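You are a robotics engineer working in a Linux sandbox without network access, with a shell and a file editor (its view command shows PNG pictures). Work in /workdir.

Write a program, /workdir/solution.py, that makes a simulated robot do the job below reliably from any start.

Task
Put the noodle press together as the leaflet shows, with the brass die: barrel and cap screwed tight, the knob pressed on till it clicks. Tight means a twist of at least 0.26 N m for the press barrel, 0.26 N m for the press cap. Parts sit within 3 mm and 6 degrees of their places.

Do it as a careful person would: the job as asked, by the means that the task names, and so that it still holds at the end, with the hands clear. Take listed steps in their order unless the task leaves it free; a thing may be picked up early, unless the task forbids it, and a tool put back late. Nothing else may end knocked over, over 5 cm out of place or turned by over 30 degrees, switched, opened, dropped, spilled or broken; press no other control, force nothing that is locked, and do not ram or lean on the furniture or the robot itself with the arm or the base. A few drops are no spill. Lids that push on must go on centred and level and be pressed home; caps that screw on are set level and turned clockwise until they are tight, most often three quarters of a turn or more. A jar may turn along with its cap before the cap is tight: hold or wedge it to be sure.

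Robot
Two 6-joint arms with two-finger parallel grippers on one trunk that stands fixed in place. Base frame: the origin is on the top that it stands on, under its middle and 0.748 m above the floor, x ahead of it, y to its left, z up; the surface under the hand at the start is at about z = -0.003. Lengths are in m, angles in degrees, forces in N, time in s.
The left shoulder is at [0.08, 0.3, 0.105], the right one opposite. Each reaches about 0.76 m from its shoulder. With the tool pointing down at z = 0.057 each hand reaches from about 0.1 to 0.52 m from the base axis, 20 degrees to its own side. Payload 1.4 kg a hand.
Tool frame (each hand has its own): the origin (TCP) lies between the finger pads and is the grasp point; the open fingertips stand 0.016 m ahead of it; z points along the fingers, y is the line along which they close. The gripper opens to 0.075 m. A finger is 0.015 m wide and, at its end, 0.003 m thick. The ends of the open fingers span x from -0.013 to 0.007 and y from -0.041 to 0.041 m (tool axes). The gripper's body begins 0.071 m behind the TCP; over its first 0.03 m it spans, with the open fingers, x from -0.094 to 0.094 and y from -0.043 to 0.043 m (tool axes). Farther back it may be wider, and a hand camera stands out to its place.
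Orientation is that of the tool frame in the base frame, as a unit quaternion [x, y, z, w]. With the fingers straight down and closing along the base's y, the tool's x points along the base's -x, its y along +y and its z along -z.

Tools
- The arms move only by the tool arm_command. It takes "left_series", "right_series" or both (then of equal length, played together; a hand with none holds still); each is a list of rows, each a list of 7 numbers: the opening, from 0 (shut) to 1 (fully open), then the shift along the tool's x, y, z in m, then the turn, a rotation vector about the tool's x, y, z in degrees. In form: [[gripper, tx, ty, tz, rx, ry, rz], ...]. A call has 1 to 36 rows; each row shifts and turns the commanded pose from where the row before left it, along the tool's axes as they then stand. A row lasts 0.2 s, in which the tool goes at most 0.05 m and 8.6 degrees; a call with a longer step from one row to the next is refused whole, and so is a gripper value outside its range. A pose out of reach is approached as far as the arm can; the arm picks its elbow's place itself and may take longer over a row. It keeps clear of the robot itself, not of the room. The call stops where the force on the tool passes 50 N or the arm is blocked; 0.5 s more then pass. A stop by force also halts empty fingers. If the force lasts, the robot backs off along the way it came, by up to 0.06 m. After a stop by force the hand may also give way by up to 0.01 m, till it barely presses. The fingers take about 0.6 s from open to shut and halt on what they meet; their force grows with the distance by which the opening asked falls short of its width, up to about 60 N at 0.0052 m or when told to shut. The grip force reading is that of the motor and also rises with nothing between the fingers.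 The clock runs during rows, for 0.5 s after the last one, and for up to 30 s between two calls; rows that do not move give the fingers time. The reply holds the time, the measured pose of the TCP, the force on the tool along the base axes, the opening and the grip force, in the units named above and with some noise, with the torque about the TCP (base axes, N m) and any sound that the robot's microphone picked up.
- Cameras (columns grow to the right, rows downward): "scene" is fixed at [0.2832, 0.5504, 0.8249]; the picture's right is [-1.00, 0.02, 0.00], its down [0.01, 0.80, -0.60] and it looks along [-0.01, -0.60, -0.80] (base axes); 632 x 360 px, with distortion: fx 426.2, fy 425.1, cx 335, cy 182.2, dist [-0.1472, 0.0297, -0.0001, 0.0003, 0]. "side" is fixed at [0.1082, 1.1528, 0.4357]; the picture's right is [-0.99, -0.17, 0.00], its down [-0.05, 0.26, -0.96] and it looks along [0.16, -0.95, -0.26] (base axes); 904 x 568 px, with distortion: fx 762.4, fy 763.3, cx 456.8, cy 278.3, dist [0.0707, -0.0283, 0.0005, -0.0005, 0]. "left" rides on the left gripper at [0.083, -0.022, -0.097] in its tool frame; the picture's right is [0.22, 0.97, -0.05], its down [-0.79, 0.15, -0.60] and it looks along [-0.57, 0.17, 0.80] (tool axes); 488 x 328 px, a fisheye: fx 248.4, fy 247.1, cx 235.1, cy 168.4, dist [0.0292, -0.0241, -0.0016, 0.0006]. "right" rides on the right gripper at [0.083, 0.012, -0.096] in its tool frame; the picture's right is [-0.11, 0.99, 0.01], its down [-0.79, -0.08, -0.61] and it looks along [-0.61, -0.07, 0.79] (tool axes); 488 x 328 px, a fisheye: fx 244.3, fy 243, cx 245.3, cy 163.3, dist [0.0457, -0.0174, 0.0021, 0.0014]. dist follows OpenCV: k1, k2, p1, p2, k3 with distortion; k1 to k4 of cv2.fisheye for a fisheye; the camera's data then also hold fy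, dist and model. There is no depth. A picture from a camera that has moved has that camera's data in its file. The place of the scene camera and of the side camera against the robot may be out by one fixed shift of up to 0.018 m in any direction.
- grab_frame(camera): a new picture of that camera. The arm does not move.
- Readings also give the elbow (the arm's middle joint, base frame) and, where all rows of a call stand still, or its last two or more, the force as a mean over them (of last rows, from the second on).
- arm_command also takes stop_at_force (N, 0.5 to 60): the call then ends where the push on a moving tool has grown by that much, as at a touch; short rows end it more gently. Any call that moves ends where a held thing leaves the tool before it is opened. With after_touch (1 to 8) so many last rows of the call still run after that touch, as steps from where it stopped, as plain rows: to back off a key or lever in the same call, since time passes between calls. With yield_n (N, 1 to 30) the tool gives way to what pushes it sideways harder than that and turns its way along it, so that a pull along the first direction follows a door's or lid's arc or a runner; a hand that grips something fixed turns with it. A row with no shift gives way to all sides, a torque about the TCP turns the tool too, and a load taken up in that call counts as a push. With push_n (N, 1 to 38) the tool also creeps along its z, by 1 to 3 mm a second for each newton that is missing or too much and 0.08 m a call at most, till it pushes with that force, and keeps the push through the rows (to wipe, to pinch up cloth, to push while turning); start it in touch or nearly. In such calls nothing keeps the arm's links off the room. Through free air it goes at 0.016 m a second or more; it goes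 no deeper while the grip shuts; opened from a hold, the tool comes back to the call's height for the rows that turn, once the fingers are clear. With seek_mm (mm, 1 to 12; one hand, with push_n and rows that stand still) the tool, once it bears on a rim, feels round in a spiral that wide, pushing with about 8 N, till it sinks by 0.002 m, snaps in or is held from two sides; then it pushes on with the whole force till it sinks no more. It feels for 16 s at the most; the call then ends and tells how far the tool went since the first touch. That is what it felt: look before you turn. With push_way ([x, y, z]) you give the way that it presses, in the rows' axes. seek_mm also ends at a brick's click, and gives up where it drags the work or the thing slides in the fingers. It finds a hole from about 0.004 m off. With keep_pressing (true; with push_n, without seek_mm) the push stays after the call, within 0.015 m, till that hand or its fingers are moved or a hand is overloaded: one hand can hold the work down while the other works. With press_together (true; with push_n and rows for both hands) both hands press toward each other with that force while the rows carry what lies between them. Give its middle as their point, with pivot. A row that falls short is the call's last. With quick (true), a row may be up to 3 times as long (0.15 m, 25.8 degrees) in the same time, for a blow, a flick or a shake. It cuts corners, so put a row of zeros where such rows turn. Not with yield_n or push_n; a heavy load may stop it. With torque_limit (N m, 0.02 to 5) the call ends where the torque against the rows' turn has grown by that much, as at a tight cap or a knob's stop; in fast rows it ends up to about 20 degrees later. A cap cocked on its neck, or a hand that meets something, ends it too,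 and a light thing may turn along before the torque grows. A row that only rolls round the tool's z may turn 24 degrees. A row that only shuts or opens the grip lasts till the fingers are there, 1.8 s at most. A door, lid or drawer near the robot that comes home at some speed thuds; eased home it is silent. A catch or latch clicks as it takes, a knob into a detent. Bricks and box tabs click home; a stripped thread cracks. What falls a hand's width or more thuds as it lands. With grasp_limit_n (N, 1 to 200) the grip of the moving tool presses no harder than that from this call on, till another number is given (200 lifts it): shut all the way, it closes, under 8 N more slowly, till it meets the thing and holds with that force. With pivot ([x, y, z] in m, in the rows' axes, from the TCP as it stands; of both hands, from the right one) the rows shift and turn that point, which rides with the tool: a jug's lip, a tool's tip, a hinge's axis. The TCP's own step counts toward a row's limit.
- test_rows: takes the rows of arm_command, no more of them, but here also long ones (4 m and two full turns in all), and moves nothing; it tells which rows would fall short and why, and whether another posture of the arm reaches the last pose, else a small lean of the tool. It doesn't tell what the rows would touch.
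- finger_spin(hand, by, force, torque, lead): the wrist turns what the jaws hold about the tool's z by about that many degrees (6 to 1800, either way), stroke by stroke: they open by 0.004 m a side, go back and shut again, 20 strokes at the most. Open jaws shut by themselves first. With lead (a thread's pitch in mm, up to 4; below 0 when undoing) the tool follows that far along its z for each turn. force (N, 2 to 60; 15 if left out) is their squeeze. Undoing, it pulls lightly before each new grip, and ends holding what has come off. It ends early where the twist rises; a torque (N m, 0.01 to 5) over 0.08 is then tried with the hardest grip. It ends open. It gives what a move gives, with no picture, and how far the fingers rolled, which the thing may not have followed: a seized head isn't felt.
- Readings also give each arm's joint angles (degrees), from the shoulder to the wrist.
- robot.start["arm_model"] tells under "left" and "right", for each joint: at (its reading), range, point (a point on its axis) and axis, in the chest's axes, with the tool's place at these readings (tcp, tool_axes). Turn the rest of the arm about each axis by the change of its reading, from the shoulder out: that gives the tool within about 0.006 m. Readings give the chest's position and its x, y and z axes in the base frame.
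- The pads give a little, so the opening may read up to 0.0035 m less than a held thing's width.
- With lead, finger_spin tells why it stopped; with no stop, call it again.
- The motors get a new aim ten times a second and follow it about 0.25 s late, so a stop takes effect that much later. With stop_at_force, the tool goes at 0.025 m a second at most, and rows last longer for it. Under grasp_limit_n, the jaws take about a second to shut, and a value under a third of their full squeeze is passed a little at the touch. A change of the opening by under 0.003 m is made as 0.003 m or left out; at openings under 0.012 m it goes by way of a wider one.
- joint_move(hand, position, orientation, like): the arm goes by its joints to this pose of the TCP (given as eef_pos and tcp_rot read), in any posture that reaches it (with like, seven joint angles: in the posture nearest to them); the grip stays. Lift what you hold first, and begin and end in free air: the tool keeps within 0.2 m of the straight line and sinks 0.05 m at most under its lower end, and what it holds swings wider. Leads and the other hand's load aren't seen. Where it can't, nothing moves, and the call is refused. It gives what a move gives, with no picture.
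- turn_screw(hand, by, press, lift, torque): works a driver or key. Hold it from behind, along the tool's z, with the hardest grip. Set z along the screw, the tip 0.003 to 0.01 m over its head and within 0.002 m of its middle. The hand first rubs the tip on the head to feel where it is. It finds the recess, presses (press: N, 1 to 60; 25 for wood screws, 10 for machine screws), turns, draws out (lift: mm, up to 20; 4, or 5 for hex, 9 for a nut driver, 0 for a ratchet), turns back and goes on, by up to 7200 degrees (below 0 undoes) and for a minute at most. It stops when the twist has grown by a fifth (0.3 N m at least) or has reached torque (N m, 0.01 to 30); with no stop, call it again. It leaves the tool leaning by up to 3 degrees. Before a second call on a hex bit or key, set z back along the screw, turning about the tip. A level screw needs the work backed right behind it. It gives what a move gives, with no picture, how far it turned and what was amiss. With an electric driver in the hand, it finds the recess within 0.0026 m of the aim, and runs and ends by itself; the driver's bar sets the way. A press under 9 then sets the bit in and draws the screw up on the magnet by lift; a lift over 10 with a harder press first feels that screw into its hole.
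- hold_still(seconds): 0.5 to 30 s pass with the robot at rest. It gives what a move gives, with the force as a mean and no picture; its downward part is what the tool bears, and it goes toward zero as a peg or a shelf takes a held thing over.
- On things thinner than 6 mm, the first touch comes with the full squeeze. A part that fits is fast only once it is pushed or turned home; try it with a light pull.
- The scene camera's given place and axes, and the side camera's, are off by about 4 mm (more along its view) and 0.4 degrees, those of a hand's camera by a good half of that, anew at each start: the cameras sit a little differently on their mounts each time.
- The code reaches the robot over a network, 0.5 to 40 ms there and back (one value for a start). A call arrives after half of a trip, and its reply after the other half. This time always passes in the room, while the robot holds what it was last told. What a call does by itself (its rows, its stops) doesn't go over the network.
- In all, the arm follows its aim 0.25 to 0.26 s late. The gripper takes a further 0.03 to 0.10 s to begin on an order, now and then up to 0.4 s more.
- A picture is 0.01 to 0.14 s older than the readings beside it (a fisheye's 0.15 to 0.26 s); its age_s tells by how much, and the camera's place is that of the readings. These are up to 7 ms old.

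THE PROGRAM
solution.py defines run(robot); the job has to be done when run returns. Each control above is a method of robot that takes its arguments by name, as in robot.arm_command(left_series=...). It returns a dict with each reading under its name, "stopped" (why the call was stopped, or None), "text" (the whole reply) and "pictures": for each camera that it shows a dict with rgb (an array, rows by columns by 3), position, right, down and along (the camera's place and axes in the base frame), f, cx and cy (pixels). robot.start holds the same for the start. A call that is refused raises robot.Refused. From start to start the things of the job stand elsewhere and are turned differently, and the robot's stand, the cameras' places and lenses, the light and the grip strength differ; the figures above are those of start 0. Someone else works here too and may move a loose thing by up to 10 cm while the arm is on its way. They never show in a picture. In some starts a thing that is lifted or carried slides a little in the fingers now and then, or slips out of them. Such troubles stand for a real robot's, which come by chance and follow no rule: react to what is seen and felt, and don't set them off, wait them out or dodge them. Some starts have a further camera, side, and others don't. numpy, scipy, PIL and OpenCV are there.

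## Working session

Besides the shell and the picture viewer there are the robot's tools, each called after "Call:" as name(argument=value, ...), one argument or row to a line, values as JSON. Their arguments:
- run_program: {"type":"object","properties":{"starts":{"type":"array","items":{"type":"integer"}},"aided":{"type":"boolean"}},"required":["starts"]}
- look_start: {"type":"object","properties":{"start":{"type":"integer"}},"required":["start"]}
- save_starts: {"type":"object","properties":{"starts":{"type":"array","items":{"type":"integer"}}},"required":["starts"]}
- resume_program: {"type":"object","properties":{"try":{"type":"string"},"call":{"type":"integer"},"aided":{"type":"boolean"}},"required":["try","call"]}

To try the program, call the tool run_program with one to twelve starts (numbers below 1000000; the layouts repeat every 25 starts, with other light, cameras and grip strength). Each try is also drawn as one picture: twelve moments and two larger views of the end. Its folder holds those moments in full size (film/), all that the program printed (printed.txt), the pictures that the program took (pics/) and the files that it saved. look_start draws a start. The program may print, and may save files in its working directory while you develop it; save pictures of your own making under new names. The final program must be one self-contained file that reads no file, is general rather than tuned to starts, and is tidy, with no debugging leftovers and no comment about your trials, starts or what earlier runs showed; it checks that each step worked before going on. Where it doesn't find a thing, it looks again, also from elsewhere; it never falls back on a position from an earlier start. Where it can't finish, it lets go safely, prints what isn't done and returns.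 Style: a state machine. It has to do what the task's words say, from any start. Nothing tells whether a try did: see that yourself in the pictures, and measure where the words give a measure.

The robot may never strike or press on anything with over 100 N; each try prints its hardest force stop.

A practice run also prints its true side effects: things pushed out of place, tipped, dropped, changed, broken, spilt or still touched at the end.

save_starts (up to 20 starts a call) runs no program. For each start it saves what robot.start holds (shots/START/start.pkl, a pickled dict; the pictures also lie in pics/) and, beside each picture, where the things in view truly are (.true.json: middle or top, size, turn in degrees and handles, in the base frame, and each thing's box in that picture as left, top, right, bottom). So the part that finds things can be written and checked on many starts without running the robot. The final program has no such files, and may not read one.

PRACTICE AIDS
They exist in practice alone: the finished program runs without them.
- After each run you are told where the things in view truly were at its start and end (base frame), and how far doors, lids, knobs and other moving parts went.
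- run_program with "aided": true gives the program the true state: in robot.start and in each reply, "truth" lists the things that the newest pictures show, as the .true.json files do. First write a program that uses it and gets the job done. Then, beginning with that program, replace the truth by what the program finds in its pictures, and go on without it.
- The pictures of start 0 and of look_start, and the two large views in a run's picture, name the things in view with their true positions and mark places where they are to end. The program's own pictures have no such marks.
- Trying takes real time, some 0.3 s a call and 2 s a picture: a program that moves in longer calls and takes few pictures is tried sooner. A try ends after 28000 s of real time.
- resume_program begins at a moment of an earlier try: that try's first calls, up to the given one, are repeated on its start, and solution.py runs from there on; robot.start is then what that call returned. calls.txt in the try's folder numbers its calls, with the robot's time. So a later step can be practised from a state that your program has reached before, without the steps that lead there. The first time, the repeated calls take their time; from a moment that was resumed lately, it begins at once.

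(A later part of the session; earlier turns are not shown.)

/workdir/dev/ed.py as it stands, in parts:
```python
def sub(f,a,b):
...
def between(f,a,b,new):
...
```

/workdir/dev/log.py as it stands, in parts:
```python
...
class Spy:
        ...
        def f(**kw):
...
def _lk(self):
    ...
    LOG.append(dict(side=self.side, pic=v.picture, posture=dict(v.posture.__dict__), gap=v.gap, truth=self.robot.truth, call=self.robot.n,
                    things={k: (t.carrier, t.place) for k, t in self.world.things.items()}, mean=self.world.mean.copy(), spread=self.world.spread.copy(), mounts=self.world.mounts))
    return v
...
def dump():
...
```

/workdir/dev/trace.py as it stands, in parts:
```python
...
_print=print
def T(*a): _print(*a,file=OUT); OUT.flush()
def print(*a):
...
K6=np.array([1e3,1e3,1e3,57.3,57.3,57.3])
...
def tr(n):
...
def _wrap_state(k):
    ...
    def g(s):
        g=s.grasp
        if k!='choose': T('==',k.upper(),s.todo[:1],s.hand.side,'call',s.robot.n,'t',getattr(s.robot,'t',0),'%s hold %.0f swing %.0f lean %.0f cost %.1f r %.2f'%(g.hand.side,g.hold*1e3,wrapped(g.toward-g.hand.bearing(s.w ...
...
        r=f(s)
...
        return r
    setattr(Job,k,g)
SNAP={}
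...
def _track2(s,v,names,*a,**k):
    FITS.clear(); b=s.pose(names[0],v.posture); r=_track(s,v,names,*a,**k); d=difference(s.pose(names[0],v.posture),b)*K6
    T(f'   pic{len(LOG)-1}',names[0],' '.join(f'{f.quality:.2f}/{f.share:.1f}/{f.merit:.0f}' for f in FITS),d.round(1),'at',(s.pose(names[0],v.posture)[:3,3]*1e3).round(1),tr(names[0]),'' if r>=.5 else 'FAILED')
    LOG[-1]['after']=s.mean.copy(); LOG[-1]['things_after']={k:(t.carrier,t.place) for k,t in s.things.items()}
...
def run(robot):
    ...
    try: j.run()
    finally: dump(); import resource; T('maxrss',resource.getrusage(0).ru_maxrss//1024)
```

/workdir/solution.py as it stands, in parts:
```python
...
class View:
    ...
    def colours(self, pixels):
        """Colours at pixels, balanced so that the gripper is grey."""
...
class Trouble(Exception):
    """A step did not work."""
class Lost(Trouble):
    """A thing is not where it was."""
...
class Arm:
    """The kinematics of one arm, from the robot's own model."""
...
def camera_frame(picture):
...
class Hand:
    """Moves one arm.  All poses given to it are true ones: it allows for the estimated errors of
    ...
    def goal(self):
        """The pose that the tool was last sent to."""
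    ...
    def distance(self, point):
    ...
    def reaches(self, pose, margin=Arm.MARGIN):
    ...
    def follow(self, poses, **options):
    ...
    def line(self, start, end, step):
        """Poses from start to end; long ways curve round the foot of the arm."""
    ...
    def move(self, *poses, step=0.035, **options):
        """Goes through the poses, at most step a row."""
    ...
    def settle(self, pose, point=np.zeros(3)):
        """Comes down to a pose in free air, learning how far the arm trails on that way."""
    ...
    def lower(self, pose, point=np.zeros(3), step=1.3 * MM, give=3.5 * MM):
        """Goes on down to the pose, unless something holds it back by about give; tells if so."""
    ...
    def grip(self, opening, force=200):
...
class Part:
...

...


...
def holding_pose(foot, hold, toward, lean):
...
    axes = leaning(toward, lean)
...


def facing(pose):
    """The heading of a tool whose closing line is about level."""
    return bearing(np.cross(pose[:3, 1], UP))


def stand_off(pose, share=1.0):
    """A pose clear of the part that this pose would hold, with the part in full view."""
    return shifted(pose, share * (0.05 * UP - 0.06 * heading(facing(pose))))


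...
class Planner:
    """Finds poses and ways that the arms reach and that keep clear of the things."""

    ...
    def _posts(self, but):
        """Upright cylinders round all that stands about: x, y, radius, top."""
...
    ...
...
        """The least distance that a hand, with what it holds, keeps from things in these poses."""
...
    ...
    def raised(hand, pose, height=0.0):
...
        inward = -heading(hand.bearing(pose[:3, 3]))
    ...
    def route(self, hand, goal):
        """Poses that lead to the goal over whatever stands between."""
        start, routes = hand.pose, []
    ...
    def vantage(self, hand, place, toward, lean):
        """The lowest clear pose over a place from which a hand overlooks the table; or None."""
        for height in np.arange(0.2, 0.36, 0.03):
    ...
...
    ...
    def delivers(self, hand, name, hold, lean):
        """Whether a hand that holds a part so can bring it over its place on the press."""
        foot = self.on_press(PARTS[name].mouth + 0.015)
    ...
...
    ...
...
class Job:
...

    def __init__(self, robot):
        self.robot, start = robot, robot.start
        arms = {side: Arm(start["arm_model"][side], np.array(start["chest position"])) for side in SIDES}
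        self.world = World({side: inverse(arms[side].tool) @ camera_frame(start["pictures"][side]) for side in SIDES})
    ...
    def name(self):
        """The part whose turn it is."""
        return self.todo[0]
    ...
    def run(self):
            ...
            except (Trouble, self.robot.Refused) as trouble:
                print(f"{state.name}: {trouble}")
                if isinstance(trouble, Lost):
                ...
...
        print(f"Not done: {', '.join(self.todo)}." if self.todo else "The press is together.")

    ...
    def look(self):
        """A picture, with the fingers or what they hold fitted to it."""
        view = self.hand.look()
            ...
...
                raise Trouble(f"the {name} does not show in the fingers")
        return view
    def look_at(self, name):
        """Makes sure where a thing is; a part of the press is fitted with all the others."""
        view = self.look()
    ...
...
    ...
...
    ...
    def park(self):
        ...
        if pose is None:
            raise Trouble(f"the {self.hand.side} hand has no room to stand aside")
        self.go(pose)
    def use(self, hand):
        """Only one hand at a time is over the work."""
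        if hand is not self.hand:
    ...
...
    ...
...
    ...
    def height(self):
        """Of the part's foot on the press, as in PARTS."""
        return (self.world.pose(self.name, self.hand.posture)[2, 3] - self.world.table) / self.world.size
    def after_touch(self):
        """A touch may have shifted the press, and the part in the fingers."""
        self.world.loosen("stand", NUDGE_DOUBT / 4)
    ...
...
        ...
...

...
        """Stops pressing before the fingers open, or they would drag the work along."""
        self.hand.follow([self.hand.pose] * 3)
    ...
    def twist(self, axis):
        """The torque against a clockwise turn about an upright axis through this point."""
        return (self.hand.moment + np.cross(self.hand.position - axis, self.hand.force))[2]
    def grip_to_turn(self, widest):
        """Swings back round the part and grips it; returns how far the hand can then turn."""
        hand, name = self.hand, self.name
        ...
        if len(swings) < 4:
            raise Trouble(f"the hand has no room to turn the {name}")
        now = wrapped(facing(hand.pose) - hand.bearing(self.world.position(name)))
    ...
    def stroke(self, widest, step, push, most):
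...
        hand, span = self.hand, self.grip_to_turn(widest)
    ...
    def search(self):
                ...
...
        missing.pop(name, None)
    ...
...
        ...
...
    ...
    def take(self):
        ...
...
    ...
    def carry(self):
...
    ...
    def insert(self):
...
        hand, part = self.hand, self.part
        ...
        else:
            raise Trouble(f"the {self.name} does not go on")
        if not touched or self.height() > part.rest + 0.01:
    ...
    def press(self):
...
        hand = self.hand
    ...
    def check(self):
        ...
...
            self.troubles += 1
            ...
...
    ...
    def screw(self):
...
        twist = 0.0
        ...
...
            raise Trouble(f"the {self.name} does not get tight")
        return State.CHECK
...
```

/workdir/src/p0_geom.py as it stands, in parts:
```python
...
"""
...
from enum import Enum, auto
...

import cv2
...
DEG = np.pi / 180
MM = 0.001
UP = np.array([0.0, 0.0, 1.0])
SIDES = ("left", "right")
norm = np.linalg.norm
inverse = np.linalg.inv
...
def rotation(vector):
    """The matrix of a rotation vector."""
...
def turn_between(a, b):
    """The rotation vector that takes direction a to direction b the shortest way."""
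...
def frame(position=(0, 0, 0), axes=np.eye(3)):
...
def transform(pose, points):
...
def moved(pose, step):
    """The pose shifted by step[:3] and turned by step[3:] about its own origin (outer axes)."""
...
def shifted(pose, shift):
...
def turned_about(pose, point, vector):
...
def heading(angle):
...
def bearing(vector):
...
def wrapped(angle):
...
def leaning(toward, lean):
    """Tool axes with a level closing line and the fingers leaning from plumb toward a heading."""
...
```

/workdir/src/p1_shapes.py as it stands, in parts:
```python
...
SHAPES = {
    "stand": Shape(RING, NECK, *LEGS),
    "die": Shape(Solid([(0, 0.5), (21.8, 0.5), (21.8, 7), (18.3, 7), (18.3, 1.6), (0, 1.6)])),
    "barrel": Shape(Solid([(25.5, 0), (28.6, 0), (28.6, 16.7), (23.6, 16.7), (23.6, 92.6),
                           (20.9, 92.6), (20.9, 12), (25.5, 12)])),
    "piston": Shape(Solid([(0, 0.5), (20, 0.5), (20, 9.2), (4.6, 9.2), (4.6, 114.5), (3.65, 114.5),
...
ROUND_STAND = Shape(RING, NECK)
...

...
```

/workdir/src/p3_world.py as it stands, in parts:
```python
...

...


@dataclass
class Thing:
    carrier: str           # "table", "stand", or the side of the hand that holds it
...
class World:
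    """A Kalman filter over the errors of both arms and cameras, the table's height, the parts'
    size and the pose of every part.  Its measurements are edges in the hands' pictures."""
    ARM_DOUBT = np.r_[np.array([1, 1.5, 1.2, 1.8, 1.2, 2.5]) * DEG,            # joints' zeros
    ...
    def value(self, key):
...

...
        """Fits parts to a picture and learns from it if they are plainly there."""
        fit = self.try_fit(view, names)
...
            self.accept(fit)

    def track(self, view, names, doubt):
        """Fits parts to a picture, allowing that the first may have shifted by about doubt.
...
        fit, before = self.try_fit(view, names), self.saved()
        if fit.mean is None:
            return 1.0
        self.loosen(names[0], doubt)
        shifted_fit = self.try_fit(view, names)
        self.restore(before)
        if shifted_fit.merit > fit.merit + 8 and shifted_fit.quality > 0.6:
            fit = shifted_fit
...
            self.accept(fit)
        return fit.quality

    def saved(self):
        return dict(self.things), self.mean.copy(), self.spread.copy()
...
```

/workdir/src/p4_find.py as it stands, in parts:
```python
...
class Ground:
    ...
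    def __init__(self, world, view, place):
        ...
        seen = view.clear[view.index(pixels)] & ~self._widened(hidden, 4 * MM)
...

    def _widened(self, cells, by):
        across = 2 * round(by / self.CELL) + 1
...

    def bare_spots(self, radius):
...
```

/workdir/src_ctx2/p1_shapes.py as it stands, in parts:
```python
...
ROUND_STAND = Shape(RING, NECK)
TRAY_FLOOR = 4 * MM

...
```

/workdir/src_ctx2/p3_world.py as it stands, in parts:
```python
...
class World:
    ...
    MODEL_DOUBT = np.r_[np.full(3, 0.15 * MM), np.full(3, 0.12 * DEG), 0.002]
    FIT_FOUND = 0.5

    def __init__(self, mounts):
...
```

View /tmp/m.png

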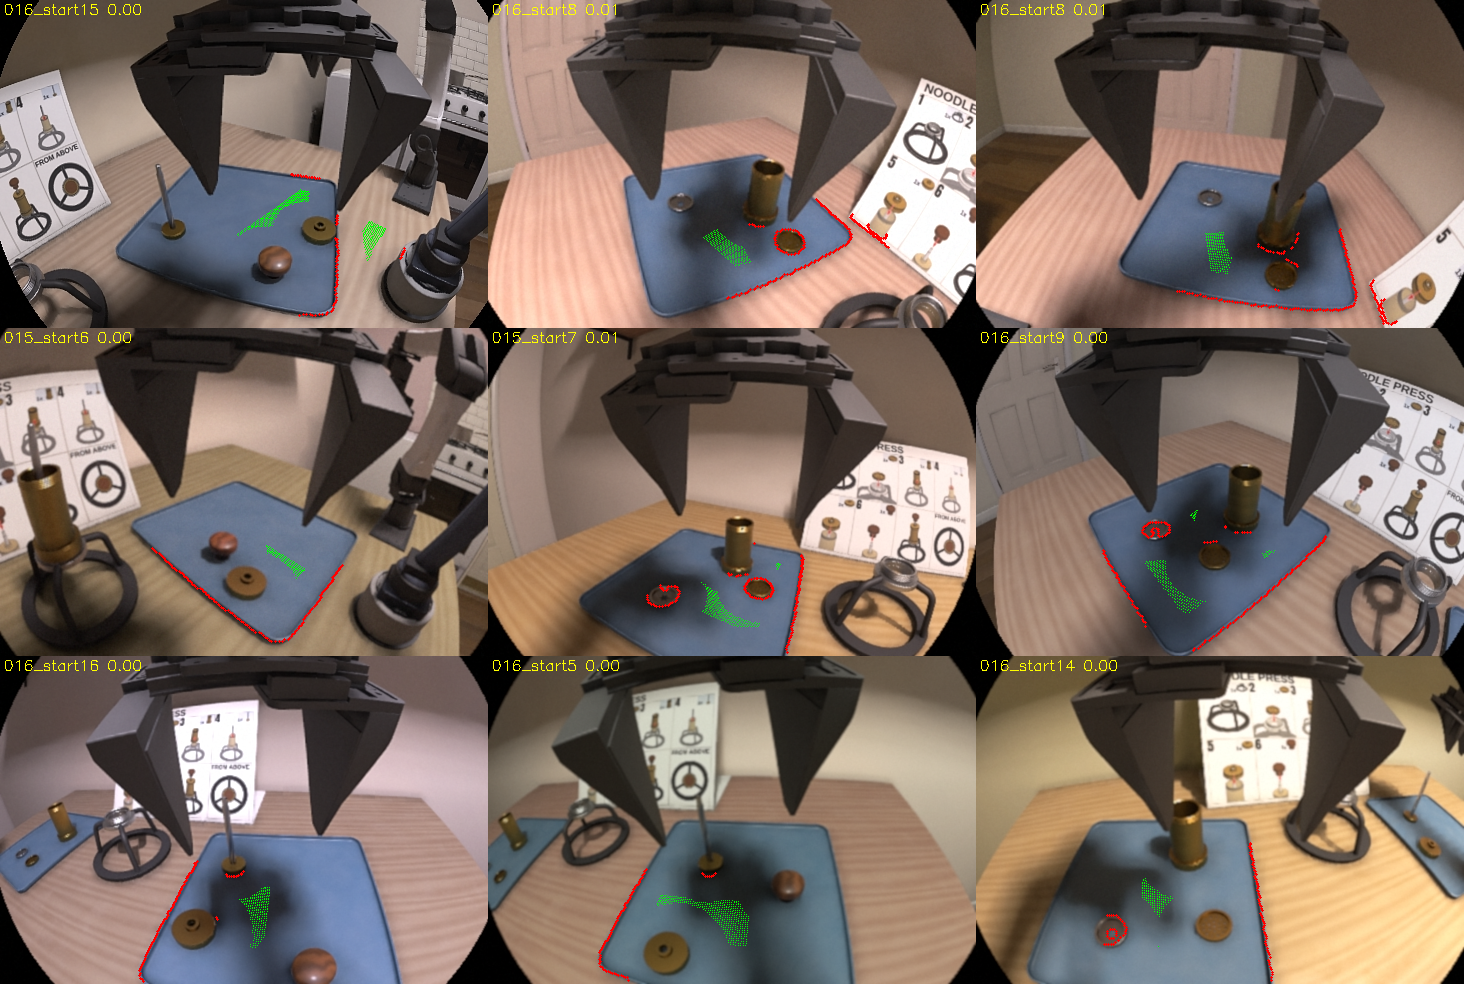

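```bash
cd /workdir/dev; python3 - <<'E'
from ed import *
between('src/p4_find.py','        blue = cv2.medianBlur','    def _widened','''        colours = view.colours(pixels)
        blue = cv2.medianBlur(np.uint8(warmth_of(colours) < -0.05), 3) > 0
        self.tray, self.other = seen & blue, seen & ~blue & (colours.max(2) > 28)

''')
between('src/p4_find.py','    def bare_spots',None,'''    def bare_spots(self, radius):
        """Places on a tray with nothing that near them."""
        taken = self._widened(np.pad(~self.tray, 1, constant_values=True), radius)[1:-1, 1:-1]
        return self.points[~taken] + (TRAY_FLOOR - 9 * MM) * UP


''')
sub('src/p1_shapes.py','TRAY_FLOOR = 4 * MM','TRAY_FLOOR, TRAY_RIM = 4 * MM, 12 * MM')
between('src/p3_world.py','    def track(','    def saved','''    def track(self, view, names, doubt):
        """Fits parts to a picture, allowing that the first may have shifted by about doubt.
        Returns how plainly they are there; 1 if the picture cannot show them."""
        fit, before = self.try_fit(view, names), self.saved()
        if fit.mean is None:
            return 1.0
        self.loosen(names[0], doubt)
        shifted_fit = self.try_fit(view, names)
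        self.restore(before)
        if shifted_fit.merit > fit.merit + 8 and shifted_fit.quality > 0.6:
            fit = shifted_fit
        if fit.quality >= PLAINLY:
            self.accept(fit)
        return fit.quality

''')
between('src/p3_world.py','    def fit(self','    def track(','''    def fit(self, view, names):
        """Fits parts to a picture and learns from it if they are plainly there."""
        fit = self.try_fit(view, names)
        if fit.quality >= PLAINLY:
            self.accept(fit)

''')
sub('src/p3_world.py','    FIT_FOUND = 0.5\n','')
sub('src/p3_world.py','''@dataclass
class Thing:''','''PLAINLY = 0.5              # the quality of a fit from which on a thing counts as seen


@dataclass
class Thing:''')
E
cat > ../src/p6_plan.py <<'E'
# ---------------------------------------------------------------------------------- planning

class Part:
    """How a part is held and where it goes, given in mm and degrees."""

    def __init__(self, width, holds, leans, mouth, inside, rest, seat, guide="stand", turn_hold=None):
        self.width = width * MM                # between the fingers
        self.holds = np.array(holds) * MM      # heights of the fingertips over its foot, the best first
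        self.leans = np.array(leans) * DEG     # of the fingers, the best first
        self.turn_hold = turn_hold and turn_hold * MM    # the hold for screwing it
        self.guide = guide                     # what it goes into or over
        # Heights of its foot on the press:
        self.mouth = mouth * MM                # where it meets its guide
        self.inside = inside * MM              # from where on it can only go on to its place
        self.rest = rest * MM                  # where it rests by its own weight
        self.seat = seat * MM                  # where it is home


PARTS = {
    "die": Part(42.3, [1.5], [12, 18, 24, 30, 36, 41], 96.7, 98.5, 92, 92),
    "barrel": Part(46.9, [35, 60], [20, 26, 32, 38, 44, 50], 99, 95, 92.3, 86.3, turn_hold=35),
    "piston": Part(9.1, [84, 70, 56], [36, 42, 48, 54], 180, 173, 100, 100, "barrel"),
    "cap": Part(55.4, [1.5], [26, 30, 34, 38, 41], 228.5, 210, 175.7, 169.7, "piston", turn_hold=-2),
    "knob": Part(43.3, [13], [32, 36, 40, 44, 47], 228.5, 221, 216, 215, "piston"),
}
FINGERTIPS = np.array([(4, 0, 17.6), (-6.2, 0, 16.3)]) * MM
GRIPPER_BALLS = np.array([(-60, 25, -92, 33), (-60, -25, -92, 33), (-12, 25, -88, 28), (-12, -25, -88, 28),
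                          (40, 0, -100, 22), (-44, 0, -140, 40), (-44, 0, -195, 48), (-44, 0, -245, 48)]) * MM
FINGER_BALLS = np.array([(-1, 2, 11, 6), (-8, 4, -8, 14), (-20, 12, -35, 26)]) * MM
ROBOT_POSTS = [(0, 0, 0.05, 1.0), (0.06, 0.3, 0.06, 0.15), (0.06, -0.3, 0.06, 0.15)]


def holding_pose(foot, hold, toward, lean):
    """The tool round a part, its fingertips that high over the ground under the part."""
    axes = leaning(toward, lean)
    pinch = axes @ [-1 * MM, 0, 12 * MM if hold < 5 * MM else 4 * MM]
    return frame(foot - pinch * [1, 1, 0] + (hold - (FINGERTIPS @ axes[2]).min()) * UP, axes)


def facing(pose):
    """The heading of a tool whose closing line is about level."""
    return bearing(np.cross(pose[:3, 1], UP))


def stand_off(pose, share=1.0):
    """A pose clear of the part that this pose would hold, with the part in full view."""
    return shifted(pose, share * (0.05 * UP - 0.06 * heading(facing(pose))))


@dataclass
class Grasp:
    hand: Hand
    hold: float
    toward: float
    lean: float
    opening: float         # of the fingers as they come down
    cost: float

    def pose(self, foot):
        return holding_pose(foot, self.hold, self.toward, self.lean)


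def cheapest(grasps):
    return min(grasps, key=lambda grasp: grasp.cost, default=None)


class Planner:
    """Finds poses and ways that the arms reach and that keep clear of the things."""

    def __init__(self, world):
        self.world = world
        self.missing = {}      # for a lost thing, the post that it is likely to be in
        self.bumps = []        # of the ground round the part that is to be taken
        self.shunned = []      # headings from which the fingers have missed that part

    def _posts(self, but):
        """Upright cylinders round all that stands about: x, y, radius, top."""
        world = self.world
        posts = ROBOT_POSTS + list(self.missing.values())
        posts += [(x, y, 3 * MM, world.table + TRAY_RIM) for x, y, _ in self.bumps]
        for name in world.standing():
            if name != but:
                x, y, z = world.position(name)
                corners = [(0.086, 0.01), (0.072, 0.08), (0.033, 0.083), (0.024, 0.09)] if name == "stand" \
                    else SHAPES[name].solids[0].corners
                posts += [(x, y, r * world.size, z + h * world.size) for r, h in corners if r * h > 0]
        return np.array(posts)

    def clearance(self, hand, poses, but=None, gap=None):
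        """The least distance that a hand, with what it holds, keeps from things in these poses."""
        fingers = FINGER_BALLS + [0, (gap or hand.gap) / 2, 0, 0]
        body = [*GRIPPER_BALLS, (*self.world.mount(hand.side)[:3, 3], 24 * MM)]
        balls = [*body, *fingers, *(fingers * [1, -1, 1, 1])]
        for name in self.world.carried_by(hand.side):
            balls.append((*transform(self.world.place(name), 0.012 * UP), SHAPES[name].radius))
        balls, posts = np.array(balls), self._posts(but)
        centres = np.array([transform(pose, balls[:, :3]) for pose in poses])[:, :, None]
        beside = norm(centres[..., :2] - posts[:, :2], axis=-1) - posts[:, 2]
        above = centres[..., 2] - posts[:, 3]
        from_posts = np.hypot(np.maximum(beside, 0), np.maximum(above, 0)) - balls[:, 3:]
        from_table = centres[:, :len(body), 0, 2] - balls[:len(body), 3] - self.world.table - TRAY_FLOOR
        return min(from_posts.min(), 2 * from_table.min())

    @staticmethod
    def raised(hand, pose, height=0.0):
        """The nearest pose within reach at that height or more: drawn in, or leaning more."""
        inward = -heading(hand.bearing(pose[:3, 3]))
        pose = shifted(pose, max(0, height - pose[2, 3]) * UP)
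        changes = [(back, lean) for back in (0, 3, 6, 10, 15, -3, -6, -10) for lean in (0, 8, 16, 24, 32)]
        for back, lean in sorted(changes, key=lambda change: 3 * abs(change[0]) + change[1]):
            other = moved(pose, np.r_[0.01 * back * inward, np.cross(UP, inward) * lean * DEG])
            if hand.reaches(other):
                return other
        return pose

    def route(self, hand, goal):
        """Poses that lead to the goal over whatever stands between."""
        start, routes = hand.pose, []
        wanted = min(0.035, self.clearance(hand, [start, goal]) - 2 * MM)
        lowest = max(start[2, 3], goal[2, 3])
        for height in [lowest, *np.arange(lowest + 0.03, 0.36, 0.03)]:
            stops = [start, self.raised(hand, start, height), self.raised(hand, goal, height), goal]
            across = self.clearance(hand, hand.line(*stops[1:3], 0.015))
            ends = self.clearance(hand, hand.line(*stops[:2], 0.015) + hand.line(*stops[2:], 0.015))
            routes.append((min(across - 0.035, ends - wanted, 0), stops[1:]))
            if routes[-1][0] == 0:
                break
        return max(routes, key=lambda route: round(route[0], 3))[1]

    def vantage(self, hand, place, toward, lean):
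        """The lowest clear pose over a place from which a hand overlooks the table; or None."""
        for height in np.arange(0.2, 0.36, 0.03):
            pose = self.raised(hand, frame(place * [1, 1, 0], leaning(toward, lean)), height)
            if hand.reaches(pose) and self.clearance(hand, [pose]) > 0.02:
                return pose
        return None

    def on_press(self, height):
        return self.world.position("stand") + height * self.world.size * UP

    def grasp(self, hand, name, foot, hold, lean):
        """The best grasp of a part at a place with this hold and lean; or None."""
        opening = PARTS[name].width * self.world.size + 0.012 if hold < TRAY_RIM else Hand.OPEN
        grasps = []
        for swing in sorted(np.arange(-90, 91, 15) * DEG, key=abs):
            toward = hand.bearing(foot) + swing
            pose = holding_pose(foot, hold, toward, lean)
            poses = [pose, shifted(pose, 0.03 * UP), stand_off(pose)]
            room = self.clearance(hand, poses, but=name, gap=opening)
            if room > 0 and all(hand.reaches(p, 4 * DEG) for p in poses):
                cramped = max(0, 0.02 - room) / 0.004
                cramped += 5 * sum(abs(wrapped(toward - other)) < 25 * DEG for other in self.shunned)
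                cost = cramped + abs(swing) / (30 * DEG) + max(0, hand.distance(foot) - 0.48) / 0.02
                grasps.append(Grasp(hand, hold, toward, lean, opening, cost))
                if not cramped:
                    break
        return cheapest(grasps)

    def delivers(self, hand, name, hold, lean):
        """Whether a hand that holds a part so can bring it over its place on the press."""
        foot = self.on_press(PARTS[name].mouth + 0.015)
        return hand.reaches(holding_pose(foot, hold, hand.bearing(foot), lean - 2 * DEG), 4 * DEG)

    def grasp_for_press(self, hands, name):
        """The best grasp with which a part goes straight to the press; or None."""
        part, grasps = PARTS[name], []
        for hand, (i, hold), (j, lean) in product(hands, enumerate(part.holds), enumerate(part.leans)):
            if self.delivers(hand, name, hold, lean):
                grasp = self.grasp(hand, name, self.world.position(name), hold, lean)
                if grasp:
                    grasps.append(replace(grasp, cost=grasp.cost + 2.5 * i + j))
        return cheapest(grasps)

    def relay(self, hands, name, spots):
        """Grasps and a spot for standing a part where the hand that is nearest to the press
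        gets at it well; or None."""
        part, foot = PARTS[name], self.world.position(name)
        giver, taker = (min(hands, key=lambda hand: hand.distance(place)) for place in (foot, self.on_press(0)))
        spots = [spot for spot in spots if norm(spot - foot) > 0.04]
        for spot in sorted(spots, key=lambda spot: abs(taker.distance(spot) - 0.38))[:200:20]:
            if taker.distance(spot) < max(0.5, taker.distance(foot) - 0.03):
                take, leave = (self.grasp(giver, name, place, part.holds[0], part.leans[0]) for place in (foot, spot))
                if take and leave:
                    return take, leave, spot
        return None


E
cat > ../src/p7_job.py <<'E'
# ----------------------------------------------------------------------------------- the job

class State(Enum):
    SURVEY = auto()        # look over the table and find everything
    CHOOSE = auto()        # decide what is needed next
    SEARCH = auto()        # look for a thing that is missing
    PLAN = auto()          # look at the part from above and choose a grasp
    TAKE = auto()
    SET_DOWN = auto()      # stand the part on a tray again
    CARRY = auto()         # bring it to the press
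    INSERT = auto()
    PRESS = auto()         # the knob, till it clicks
    RELEASE = auto()
    CHECK = auto()         # see how the part sits on the press
    SCREW = auto()
    FINISH = auto()
    END = auto()


# Where a hand looks from: heading from its arm's foot (degrees, outward), distance, lean (degrees).
PARK = (55, 0.2, 18)
SWEEPS = ([(0, 0.28, 16), (-25, 0.36, 22), (-45, 0.27, 15), (-60, 0.16, 18), (-20, 0.16, 18), (20, 0.16, 18), PARK],
          [(35, 0.32, 18), (10, 0.4, 24), (-15, 0.24, 15), (-40, 0.4, 24), (-62, 0.25, 16), (-40, 0.12, 20),
           (0, 0.12, 20), (80, 0.2, 18), PARK])
PECKS = np.array([(0, 0), (-1.5, 0), (1.5, 0), (-3, 0), (3, 0), (0, 1.5), (0, -1.5)]) * MM    # ahead, aside
SLIDE_DOUBT = np.r_[4 * MM, 0.5 * MM, 4 * MM, 1.5 * DEG, 7 * DEG, 1.5 * DEG]    # of a part in the fingers
NUDGE_DOUBT = np.r_[8 * MM, 8 * MM, 0, 0, 0, 12 * DEG]                          # of a thing on the table
STUCK_DOUBT = np.r_[2 * MM, 2 * MM, 10 * MM, 5 * DEG, 5 * DEG, 0]               # of a part short of its seat
SEATED_DOUBT = np.r_[0.5 * MM, 0.5 * MM, 2 * MM, 0.4 * DEG, 0.4 * DEG, 0]
SNUG_TWIST, TIGHT_TWIST = 0.22, 0.52     # N m as read, which takes in some 0.1 of the joints' friction
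MOST_TROUBLES = 10                       # with one part


class Job:
    """The state machine.  Each state is a method that returns the next one or raises Trouble,
    after which CHOOSE decides afresh from what the hand holds and what is known."""

    def __init__(self, robot):
        self.robot, start = robot, robot.start
        arms = {side: Arm(start["arm_model"][side], np.array(start["chest position"])) for side in SIDES}
        self.world = World({side: inverse(arms[side].tool) @ camera_frame(start["pictures"][side]) for side in SIDES})
        self.hands = [Hand(robot, side, arms[side], self.world) for side in SIDES]
        self.planner = Planner(self.world)
        self.hand = self.hands[0]      # the one at work
        self.todo = list(PARTS)
        self.fastened = set()
        self.troubles = 0
        self.grasp = None              # with which the part is taken
        self.leave = self.spot = None  # how and where it can be set down
        self.relaying = False

    @property
    def name(self):
        """The part whose turn it is."""
        return self.todo[0]

    @property
    def part(self):
        return PARTS[self.name]

    def run(self):
        state = State.SURVEY
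        while state is not State.END:
            try:
                state = getattr(self, state.name.lower())()
            except (Trouble, self.robot.Refused) as trouble:
                print(f"{state.name}: {trouble}")
                if isinstance(trouble, Lost):
                    self.forget(trouble.name)
                self.troubles += 1
                state = State.CHOOSE if self.troubles < MOST_TROUBLES + 4 else State.END
        print(f"Not done: {', '.join(self.todo)}." if self.todo else "The press is together.")

    # Looking

    def forget(self, name):
        riders = self.world.carried_by("stand") if name == "stand" else []
        top = max([SHAPES[name].height] + [PARTS[rider].rest + SHAPES[rider].height for rider in riders])
        x, y = self.world.pose(name, self.hand.posture)[:2, 3]
        self.planner.missing[name] = (x, y, 0.12, self.world.table + top * self.world.size)
        del self.world.things[name]

    def look(self):
        """A picture, with the fingers or what they hold fitted to it."""
        view = self.hand.look()
        if self.hand.gap > 0.072:
            self.world.fit(view, ["fingers"])
        for name in self.world.carried_by(self.hand.side):
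            if all(self.world.track(view, [name], more * SLIDE_DOUBT) < PLAINLY for more in (1, 3)):
                raise Trouble(f"the {name} does not show in the fingers")
        return view

    def look_at(self, name):
        """Makes sure where a thing is; a part of the press is fitted with all the others."""
        view = self.look()
        press = ["stand"] + self.world.carried_by("stand")
        names = press if name in press else [name]
        if self.world.track(view, names, NUDGE_DOUBT) < PLAINLY:
            raise Lost(names[0])
        return view

    def look_round(self):
        """Makes sure where the part is, and that its neighbours have stayed where they were."""
        world, view = self.world, self.look_at(self.name)
        for other in world.carried_by("table") if self.troubles < MOST_TROUBLES / 2 else []:
            if (other in self.todo[1:] and norm(world.position(other) - world.position(self.name)) < 0.22
                    and world.outline(view, [other]).share > 0.7 and world.track(view, [other], NUDGE_DOUBT) < 0.35):
                raise Lost(other)
        return view

    def go(self, pose, **options):
        self.hand.move(*self.planner.route(self.hand, self.planner.raised(self.hand, pose)), rest=2, **options)

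    def post(self, outward, distance, lean):
        toward = outward * DEG * np.sign(self.hand.arm.foot[1])
        return self.planner.vantage(self.hand, self.hand.arm.foot + distance * heading(toward), toward, lean * DEG)

    def vantages(self, place):
        """Poses from which the hand looks down at a place from several sides."""
        poses = [self.planner.vantage(self.hand, place - 0.1 * heading(toward), toward, 16 * DEG)
                 for toward in self.hand.bearing(place) + np.array([0, 35, -35]) * DEG]
        return [pose for pose in poses if pose is not None]

    def park(self):
        pose = self.post(*PARK)
        if pose is None:
            raise Trouble(f"the {self.hand.side} hand has no room to stand aside")
        self.go(pose)

    def use(self, hand):
        """Only one hand at a time is over the work."""
        if hand is not self.hand:
            self.park()
            self.hand = hand

    def views_from(self, poses):
        views = []
        for pose in poses:
            if pose is not None:
                self.go(pose)
                views.append(self.look())
        return views

    def sweep(self, posts):
        views = []
        for hand in sorted(self.hands, key=lambda hand: hand is not self.hand):
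            self.use(hand)
            views += self.views_from([self.post(*post) for post in posts])
        return views

    # Handling

    def upright(self, foot, toward):
        """The tool's pose that has the held part upright with its foot at a place."""
        place, axes = self.world.place(self.name), leaning(toward, self.leave.lean)
        axes = rotation(turn_between(axes @ place[:3, 2], UP)) @ axes
        return frame(foot - axes @ place[:3, 3], axes)

    def over(self, height, swing=0.0, offset=(0, 0), guide=None):
        """The tool's pose that has the held part at a height on the press, in line with its guide."""
        foot, guide = self.planner.on_press(height), guide or self.part.guide
        foot[:2] = transform(self.world.pose(guide), UP * SHAPES[guide].height)[:2]
        toward = self.hand.bearing(foot) + swing
        return self.upright(foot + rotation(UP * toward) @ [*offset, 0], toward)

    def held_foot(self):
        return self.world.place(self.name)[:3, 3]

    def height(self):
        """Of the part's foot on the press, as in PARTS."""
        return (self.world.pose(self.name, self.hand.posture)[2, 3] - self.world.table) / self.world.size

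    def after_touch(self):
        """A touch may have shifted the press, and the part in the fingers."""
        self.world.loosen("stand", NUDGE_DOUBT / 4)
        for name in self.world.carried_by(self.hand.side):
            self.world.loosen(name, SLIDE_DOUBT / 6)

    def close(self, force):
        self.hand.grip(0, force)
        if abs(self.hand.gap - self.part.width * self.world.size) > 2.5 * MM:
            raise Trouble(f"the fingers have missed the {self.name}")

    def let_go(self, opening):
        """Stops pressing before the fingers open, or they would drag the work along."""
        self.hand.follow([self.hand.pose] * 3)
        if opening > self.hand.gap + 0.02:
            self.hand.grip(self.hand.gap + 0.012)
        self.hand.grip(opening)

    def step_back(self):
        hand = self.hand
        away = self.planner.raised(hand, stand_off(shifted(hand.pose, -0.015 * UP)))
        hand.move(shifted(hand.pose, 0.012 * UP), away, step=0.015)
        hand.grip(Hand.OPEN)

    def twist(self, axis):
        """The torque against a clockwise turn about an upright axis through this point."""
        return (self.hand.moment + np.cross(self.hand.position - axis, self.hand.force))[2]

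    def grip_to_turn(self, widest):
        """Swings back round the part and grips it; returns how far the hand can then turn."""
        hand, name = self.hand, self.name

        def around(swing, lift=0.0):
            foot = self.world.position(name)
            return holding_pose(foot + lift * UP, self.part.turn_hold, hand.bearing(foot) + swing, self.grasp.lean)

        swings = [swing for swing in np.arange(-widest, widest + DEG, 5 * DEG)
                  if all(hand.reaches(around(swing, lift), 5 * DEG) for lift in (0, 0.016))]
        if len(swings) < 4:
            raise Trouble(f"the hand has no room to turn the {name}")
        now = wrapped(facing(hand.pose) - hand.bearing(self.world.position(name)))
        hand.move(*[around(swing, 0.012) for swing in np.linspace(now, swings[-1], 8)], rest=2)
        self.look_at(name)
        hand.settle(around(swings[-1]))
        self.close(45)
        return swings[-1] - swings[0]

    def stroke(self, widest, step, push, most):
        """Turns the part clockwise, at most till the twist is that much, and returns the twist.
        The push holds the stand fast on the table."""
        hand, span = self.hand, self.grip_to_turn(widest)
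        start, axis, load = hand.goal, self.world.position(self.name), np.r_[-push * UP, 0, 0, 0]
        self.after_touch()
        self.world.loosen(self.name, SEATED_DOUBT / 3)
        hand.follow([start] * 3, load=load)
        for angle in np.linspace(0, span, round(span / step) + 1)[1:]:
            hand.move(turned_about(start, axis, -angle * UP), load=load, rest=0)
            twist = self.twist(axis)
            if twist > most - 0.04:
                hand.follow([hand.goal], load=load, rest=3)
                twist = (twist + self.twist(axis)) / 2
                if twist > most:
                    break
        self.let_go(Hand.OPEN)
        return twist

    # The states

    def survey(self):
        for hand in self.hands:
            toward = hand.bearing(hand.position)
            hand.move(frame(hand.arm.foot + 0.3 * heading(toward) + 0.2 * UP, leaning(toward, 16 * DEG)))
        views = self.sweep(SWEEPS[0])
        for name in ("stand", "barrel", "piston", "cap", "knob", "die"):
            find(self.world, views, name)
        return State.CHOOSE

    def choose(self):
        world = self.world
        holding = any(world.carried_by(side) for side in SIDES)
        if holding:
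            self.use(self.grasp.hand)
        elif self.hand.opening < Hand.OPEN:
            self.let_go(self.grasp.opening)
            self.step_back()
        if not self.todo or self.troubles >= MOST_TROUBLES:
            return State.SET_DOWN if holding else State.FINISH
        if self.planner.missing or "stand" not in world.things or self.name not in world.things:
            return State.SEARCH
        if holding:
            return State.SET_DOWN if self.relaying else State.CARRY
        return State.CHECK if self.name in world.carried_by("stand") else State.PLAN

    def search(self):
        world, missing = self.world, self.planner.missing
        name = next(name for name in ("stand", *missing, self.name) if name not in world.things)
        near = np.r_[missing[name][:2], 0] if name in missing else None
        found = near is not None and find(world, self.views_from(self.vantages(near)), name, near)
        if not found and name in ("stand", self.name):
            if not any(find(world, self.sweep(posts), name, near) for posts in SWEEPS):
                self.troubles += MOST_TROUBLES // 3
                raise Trouble(f"the {name} is nowhere to be seen")
        missing.pop(name, None)
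        return State.CHOOSE

    def plan(self):
        world, planner, name = self.world, self.planner, self.name
        for other in world.carried_by("table"):
            world.loosen(other, NUDGE_DOUBT / 8)
        likely = planner.grasp_for_press(self.hands, name)
        near = likely and likely.hand.distance(world.position(name)) < 0.57
        self.use(likely.hand if near else min(self.hands, key=lambda hand: hand.distance(world.position(name))))
        for pose in self.vantages(world.position(name))[:1]:
            self.go(pose)
        ground = Ground(world, self.look_round(), world.position(name))
        planner.bumps = ground.bumps()
        grasp = planner.grasp_for_press(self.hands, name)
        relay = None if grasp and near else planner.relay(self.hands, name, ground.bare_spots(0.04))
        if not grasp and not relay:
            raise Trouble(f"no hand gets at the {name}")
        self.grasp, self.leave, self.spot = relay or (grasp, grasp, world.position(name))
        self.relaying = relay is not None
        return State.TAKE

    def take(self):
        world, name, grasp, hand = self.world, self.name, self.grasp, self.grasp.hand
        self.use(hand)
        self.go(stand_off(grasp.pose(world.position(name))))
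        self.look_round()
        hand.move(stand_off(grasp.pose(world.position(name)), 0.6), step=0.015, rest=2)
        self.look_round()
        hand.grip(grasp.opening)
        hand.settle(shifted(grasp.pose(world.position(name)), 0.011 * UP))
        self.look_round()
        self.planner.shunned.append(grasp.toward)
        pose = grasp.pose(world.position(name))
        if hand.lower(pose, step=1.6 * MM) and hand.position[2] > pose[2, 3] + 4 * MM:
            raise Trouble(f"the fingers meet something beside the {name}")
        self.close(30)
        self.planner.shunned.clear()
        place = inverse(hand.pose) @ world.pose(name)
        tilt = np.arctan2(place[0, 2], place[2, 2])
        world.put(name, hand.side, frame(place[:3, 3] * [1, 0, 1], rotation([0, tilt, 0])), SLIDE_DOUBT / 3)
        hand.move(shifted(hand.pose, 0.025 * UP), step=0.01, rest=2)
        self.look()
        return State.CHOOSE

    def set_down(self):
        hand, name, toward = self.hand, self.name, self.leave.toward
        self.go(self.upright(self.spot + 0.03 * UP, toward), step=0.015)
        self.look()
        hand.settle(self.upright(self.spot + 8 * MM * UP, toward), self.held_foot())
        hand.lower(self.upright(self.spot - 0.015 * UP, toward), self.held_foot())
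        self.world.put(name, "table", frame(self.spot - self.world.table * UP), [3 * MM, 3 * MM, MM, 0, 0, 0])
        self.let_go(self.leave.opening)
        self.step_back()
        self.troubles += 1
        return State.CHOOSE

    def carry(self):
        """Ends with looks from two sides, as one picture tells distance poorly."""
        above = self.over(self.part.mouth + 0.022)
        self.go(shifted(above, -0.07 * heading(facing(above))), step=0.02)
        self.look_at("stand")
        for swing in (-35 * DEG, 35 * DEG):
            poses = (self.over(self.part.mouth + 0.018, share * swing) for share in (1, 0.6))
            for pose in [pose for pose in poses if self.hand.reaches(pose)][:1]:
                self.hand.move(pose, step=0.02, rest=2)
                self.look_at("stand")
        return State.INSERT

    def insert(self):
        """Where the part meets a rim it is lifted and tried again a little to one side."""
        hand, part = self.hand, self.part
        hand.heard = ""
        for offset in PECKS:
            hand.settle(self.over(part.mouth + 6 * MM, offset=offset), self.held_foot())
            self.look_at("stand")
            touched = hand.lower(self.over(part.inside - 0.012, offset=offset), self.held_foot())
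            self.after_touch()
            if self.height() < part.inside:
                break
        else:
            raise Trouble(f"the {self.name} does not go on")
        if not touched or self.height() > part.rest + 0.01:
            bottom = self.over(part.rest - 6 * MM, offset=offset, guide="stand")
            hand.lower(bottom, self.held_foot(), step=3 * MM, give=6 * MM)
        return State.PRESS if self.name == "knob" else State.RELEASE

    def press(self):
        """Pushes a little ahead, too: that spares the wrist."""
        hand = self.hand
        hand.grip(0)
        pose = hand.pose
        way = 0.1 * heading(facing(pose)) - UP
        for force in range(10, 60, 5):
            hand.follow([pose] * 2, load=np.r_[force * way, 0, 0, 0], rest=2)
            if "snap" in hand.heard or "click" in hand.heard:
                self.fastened.add(self.name)
            if self.name in self.fastened or hand.force[2] > 42:
                break
        hand.follow([pose] * 4)
        return State.RELEASE

    def release(self):
        self.world.put(self.name, "stand", frame(UP * self.part.rest), SEATED_DOUBT)
        self.after_touch()
        self.let_go(Hand.OPEN)
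        self.step_back()
        return State.CHECK

    def check(self):
        world, name, part = self.world, self.name, self.part
        self.use(self.grasp.hand)
        if norm(self.hand.position - world.position(name)) > 0.18:
            foot = world.position(name)
            self.go(stand_off(replace(self.grasp, toward=self.hand.bearing(foot)).pose(foot)))
        if world.track(self.look_at(name), [name], STUCK_DOUBT) < 0.4:
            raise Lost(name, "is not on the press")
        level = world.pose(name)[2, 2] > np.cos(3.5 * DEG)
        if not level or self.height() > part.rest + 3 * MM or name == "knob" and name not in self.fastened:
            print(f"CHECK: the {name} is not home and is put on anew")
            self.troubles += 1
            return State.PLAN
        if part.turn_hold and name not in self.fastened:
            return State.SCREW
        if self.height() > part.seat + 3 * MM:
            self.fastened.discard(name)
            raise Trouble(f"the {name} is stiff short of its seat")
        world.loosen("piston", SEATED_DOUBT / 2)
        self.todo.pop(0)
        self.troubles = 0
        return State.CHOOSE

    def screw(self):
        """Long strokes run the thread down; a slow one with a fresh grip makes it tight."""
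        twist = 0.0
        for _ in range(30):
            if twist < SNUG_TWIST:
                twist = self.stroke(60 * DEG, 12 * DEG, 10, SNUG_TWIST)
                continue
            twist = self.stroke(15 * DEG, 3 * DEG, 22, TIGHT_TWIST)
            if twist > TIGHT_TWIST - 0.06:
                self.fastened.add(self.name)
                break
        self.step_back()
        if self.name not in self.fastened:
            raise Trouble(f"the {self.name} does not get tight")
        return State.CHECK

    def finish(self):
        self.park()
        return State.END


def run(robot):
    Job(robot).run()
E
python3 - <<'E'
from ed import *
sub('src/p0_geom.py','from dataclasses import dataclass\nfrom enum import Enum, auto\n','from dataclasses import dataclass, replace\nfrom enum import Enum, auto\nfrom itertools import product\n')
between('dev/trace.py',"        T('==',k.upper()","    setattr(Job,k,g)","""        g=s.grasp
        if k!='choose': T('==',k.upper(),s.todo[:1],s.hand.side,'call',s.robot.n,'t',getattr(s.robot,'t',0),'%s hold %.0f swing %.0f lean %.0f cost %.1f r %.2f'%(g.hand.side,g.hold*1e3,wrapped(g.toward-g.hand.bearing(s.world.position(s.name)))/DEG,g.lean/DEG,g.cost,g.hand.distance(s.world.position(s.name))) if k=='take' else '')
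        if k=='set_down': _print('set down',s.name)
        n=s.todo[:1]
        r=f(s)
        if k=='check': T('   check',n[0],(s.world.value(n[0])*K6).round(1),tr(n[0]),tr('stand'))
        return r
""")
sub('dev/trace.py',"'' if r else 'FAILED'","'' if r>=.5 else 'FAILED'")
sub('dev/trace.py',"; pickle.dump(SNAP,open('snap.pkl','wb'))","; import resource; T('maxrss',resource.getrusage(0).ru_maxrss//1024)")
sub('dev/log.py',"spread=self.world.spread.copy()","spread=self.world.spread.copy()")
E
cd ..; ./build.sh dev/log.py dev/trace.py; python3 -m pyflakes solution.py 2>/dev/null | head
```

```text
(no output)
```

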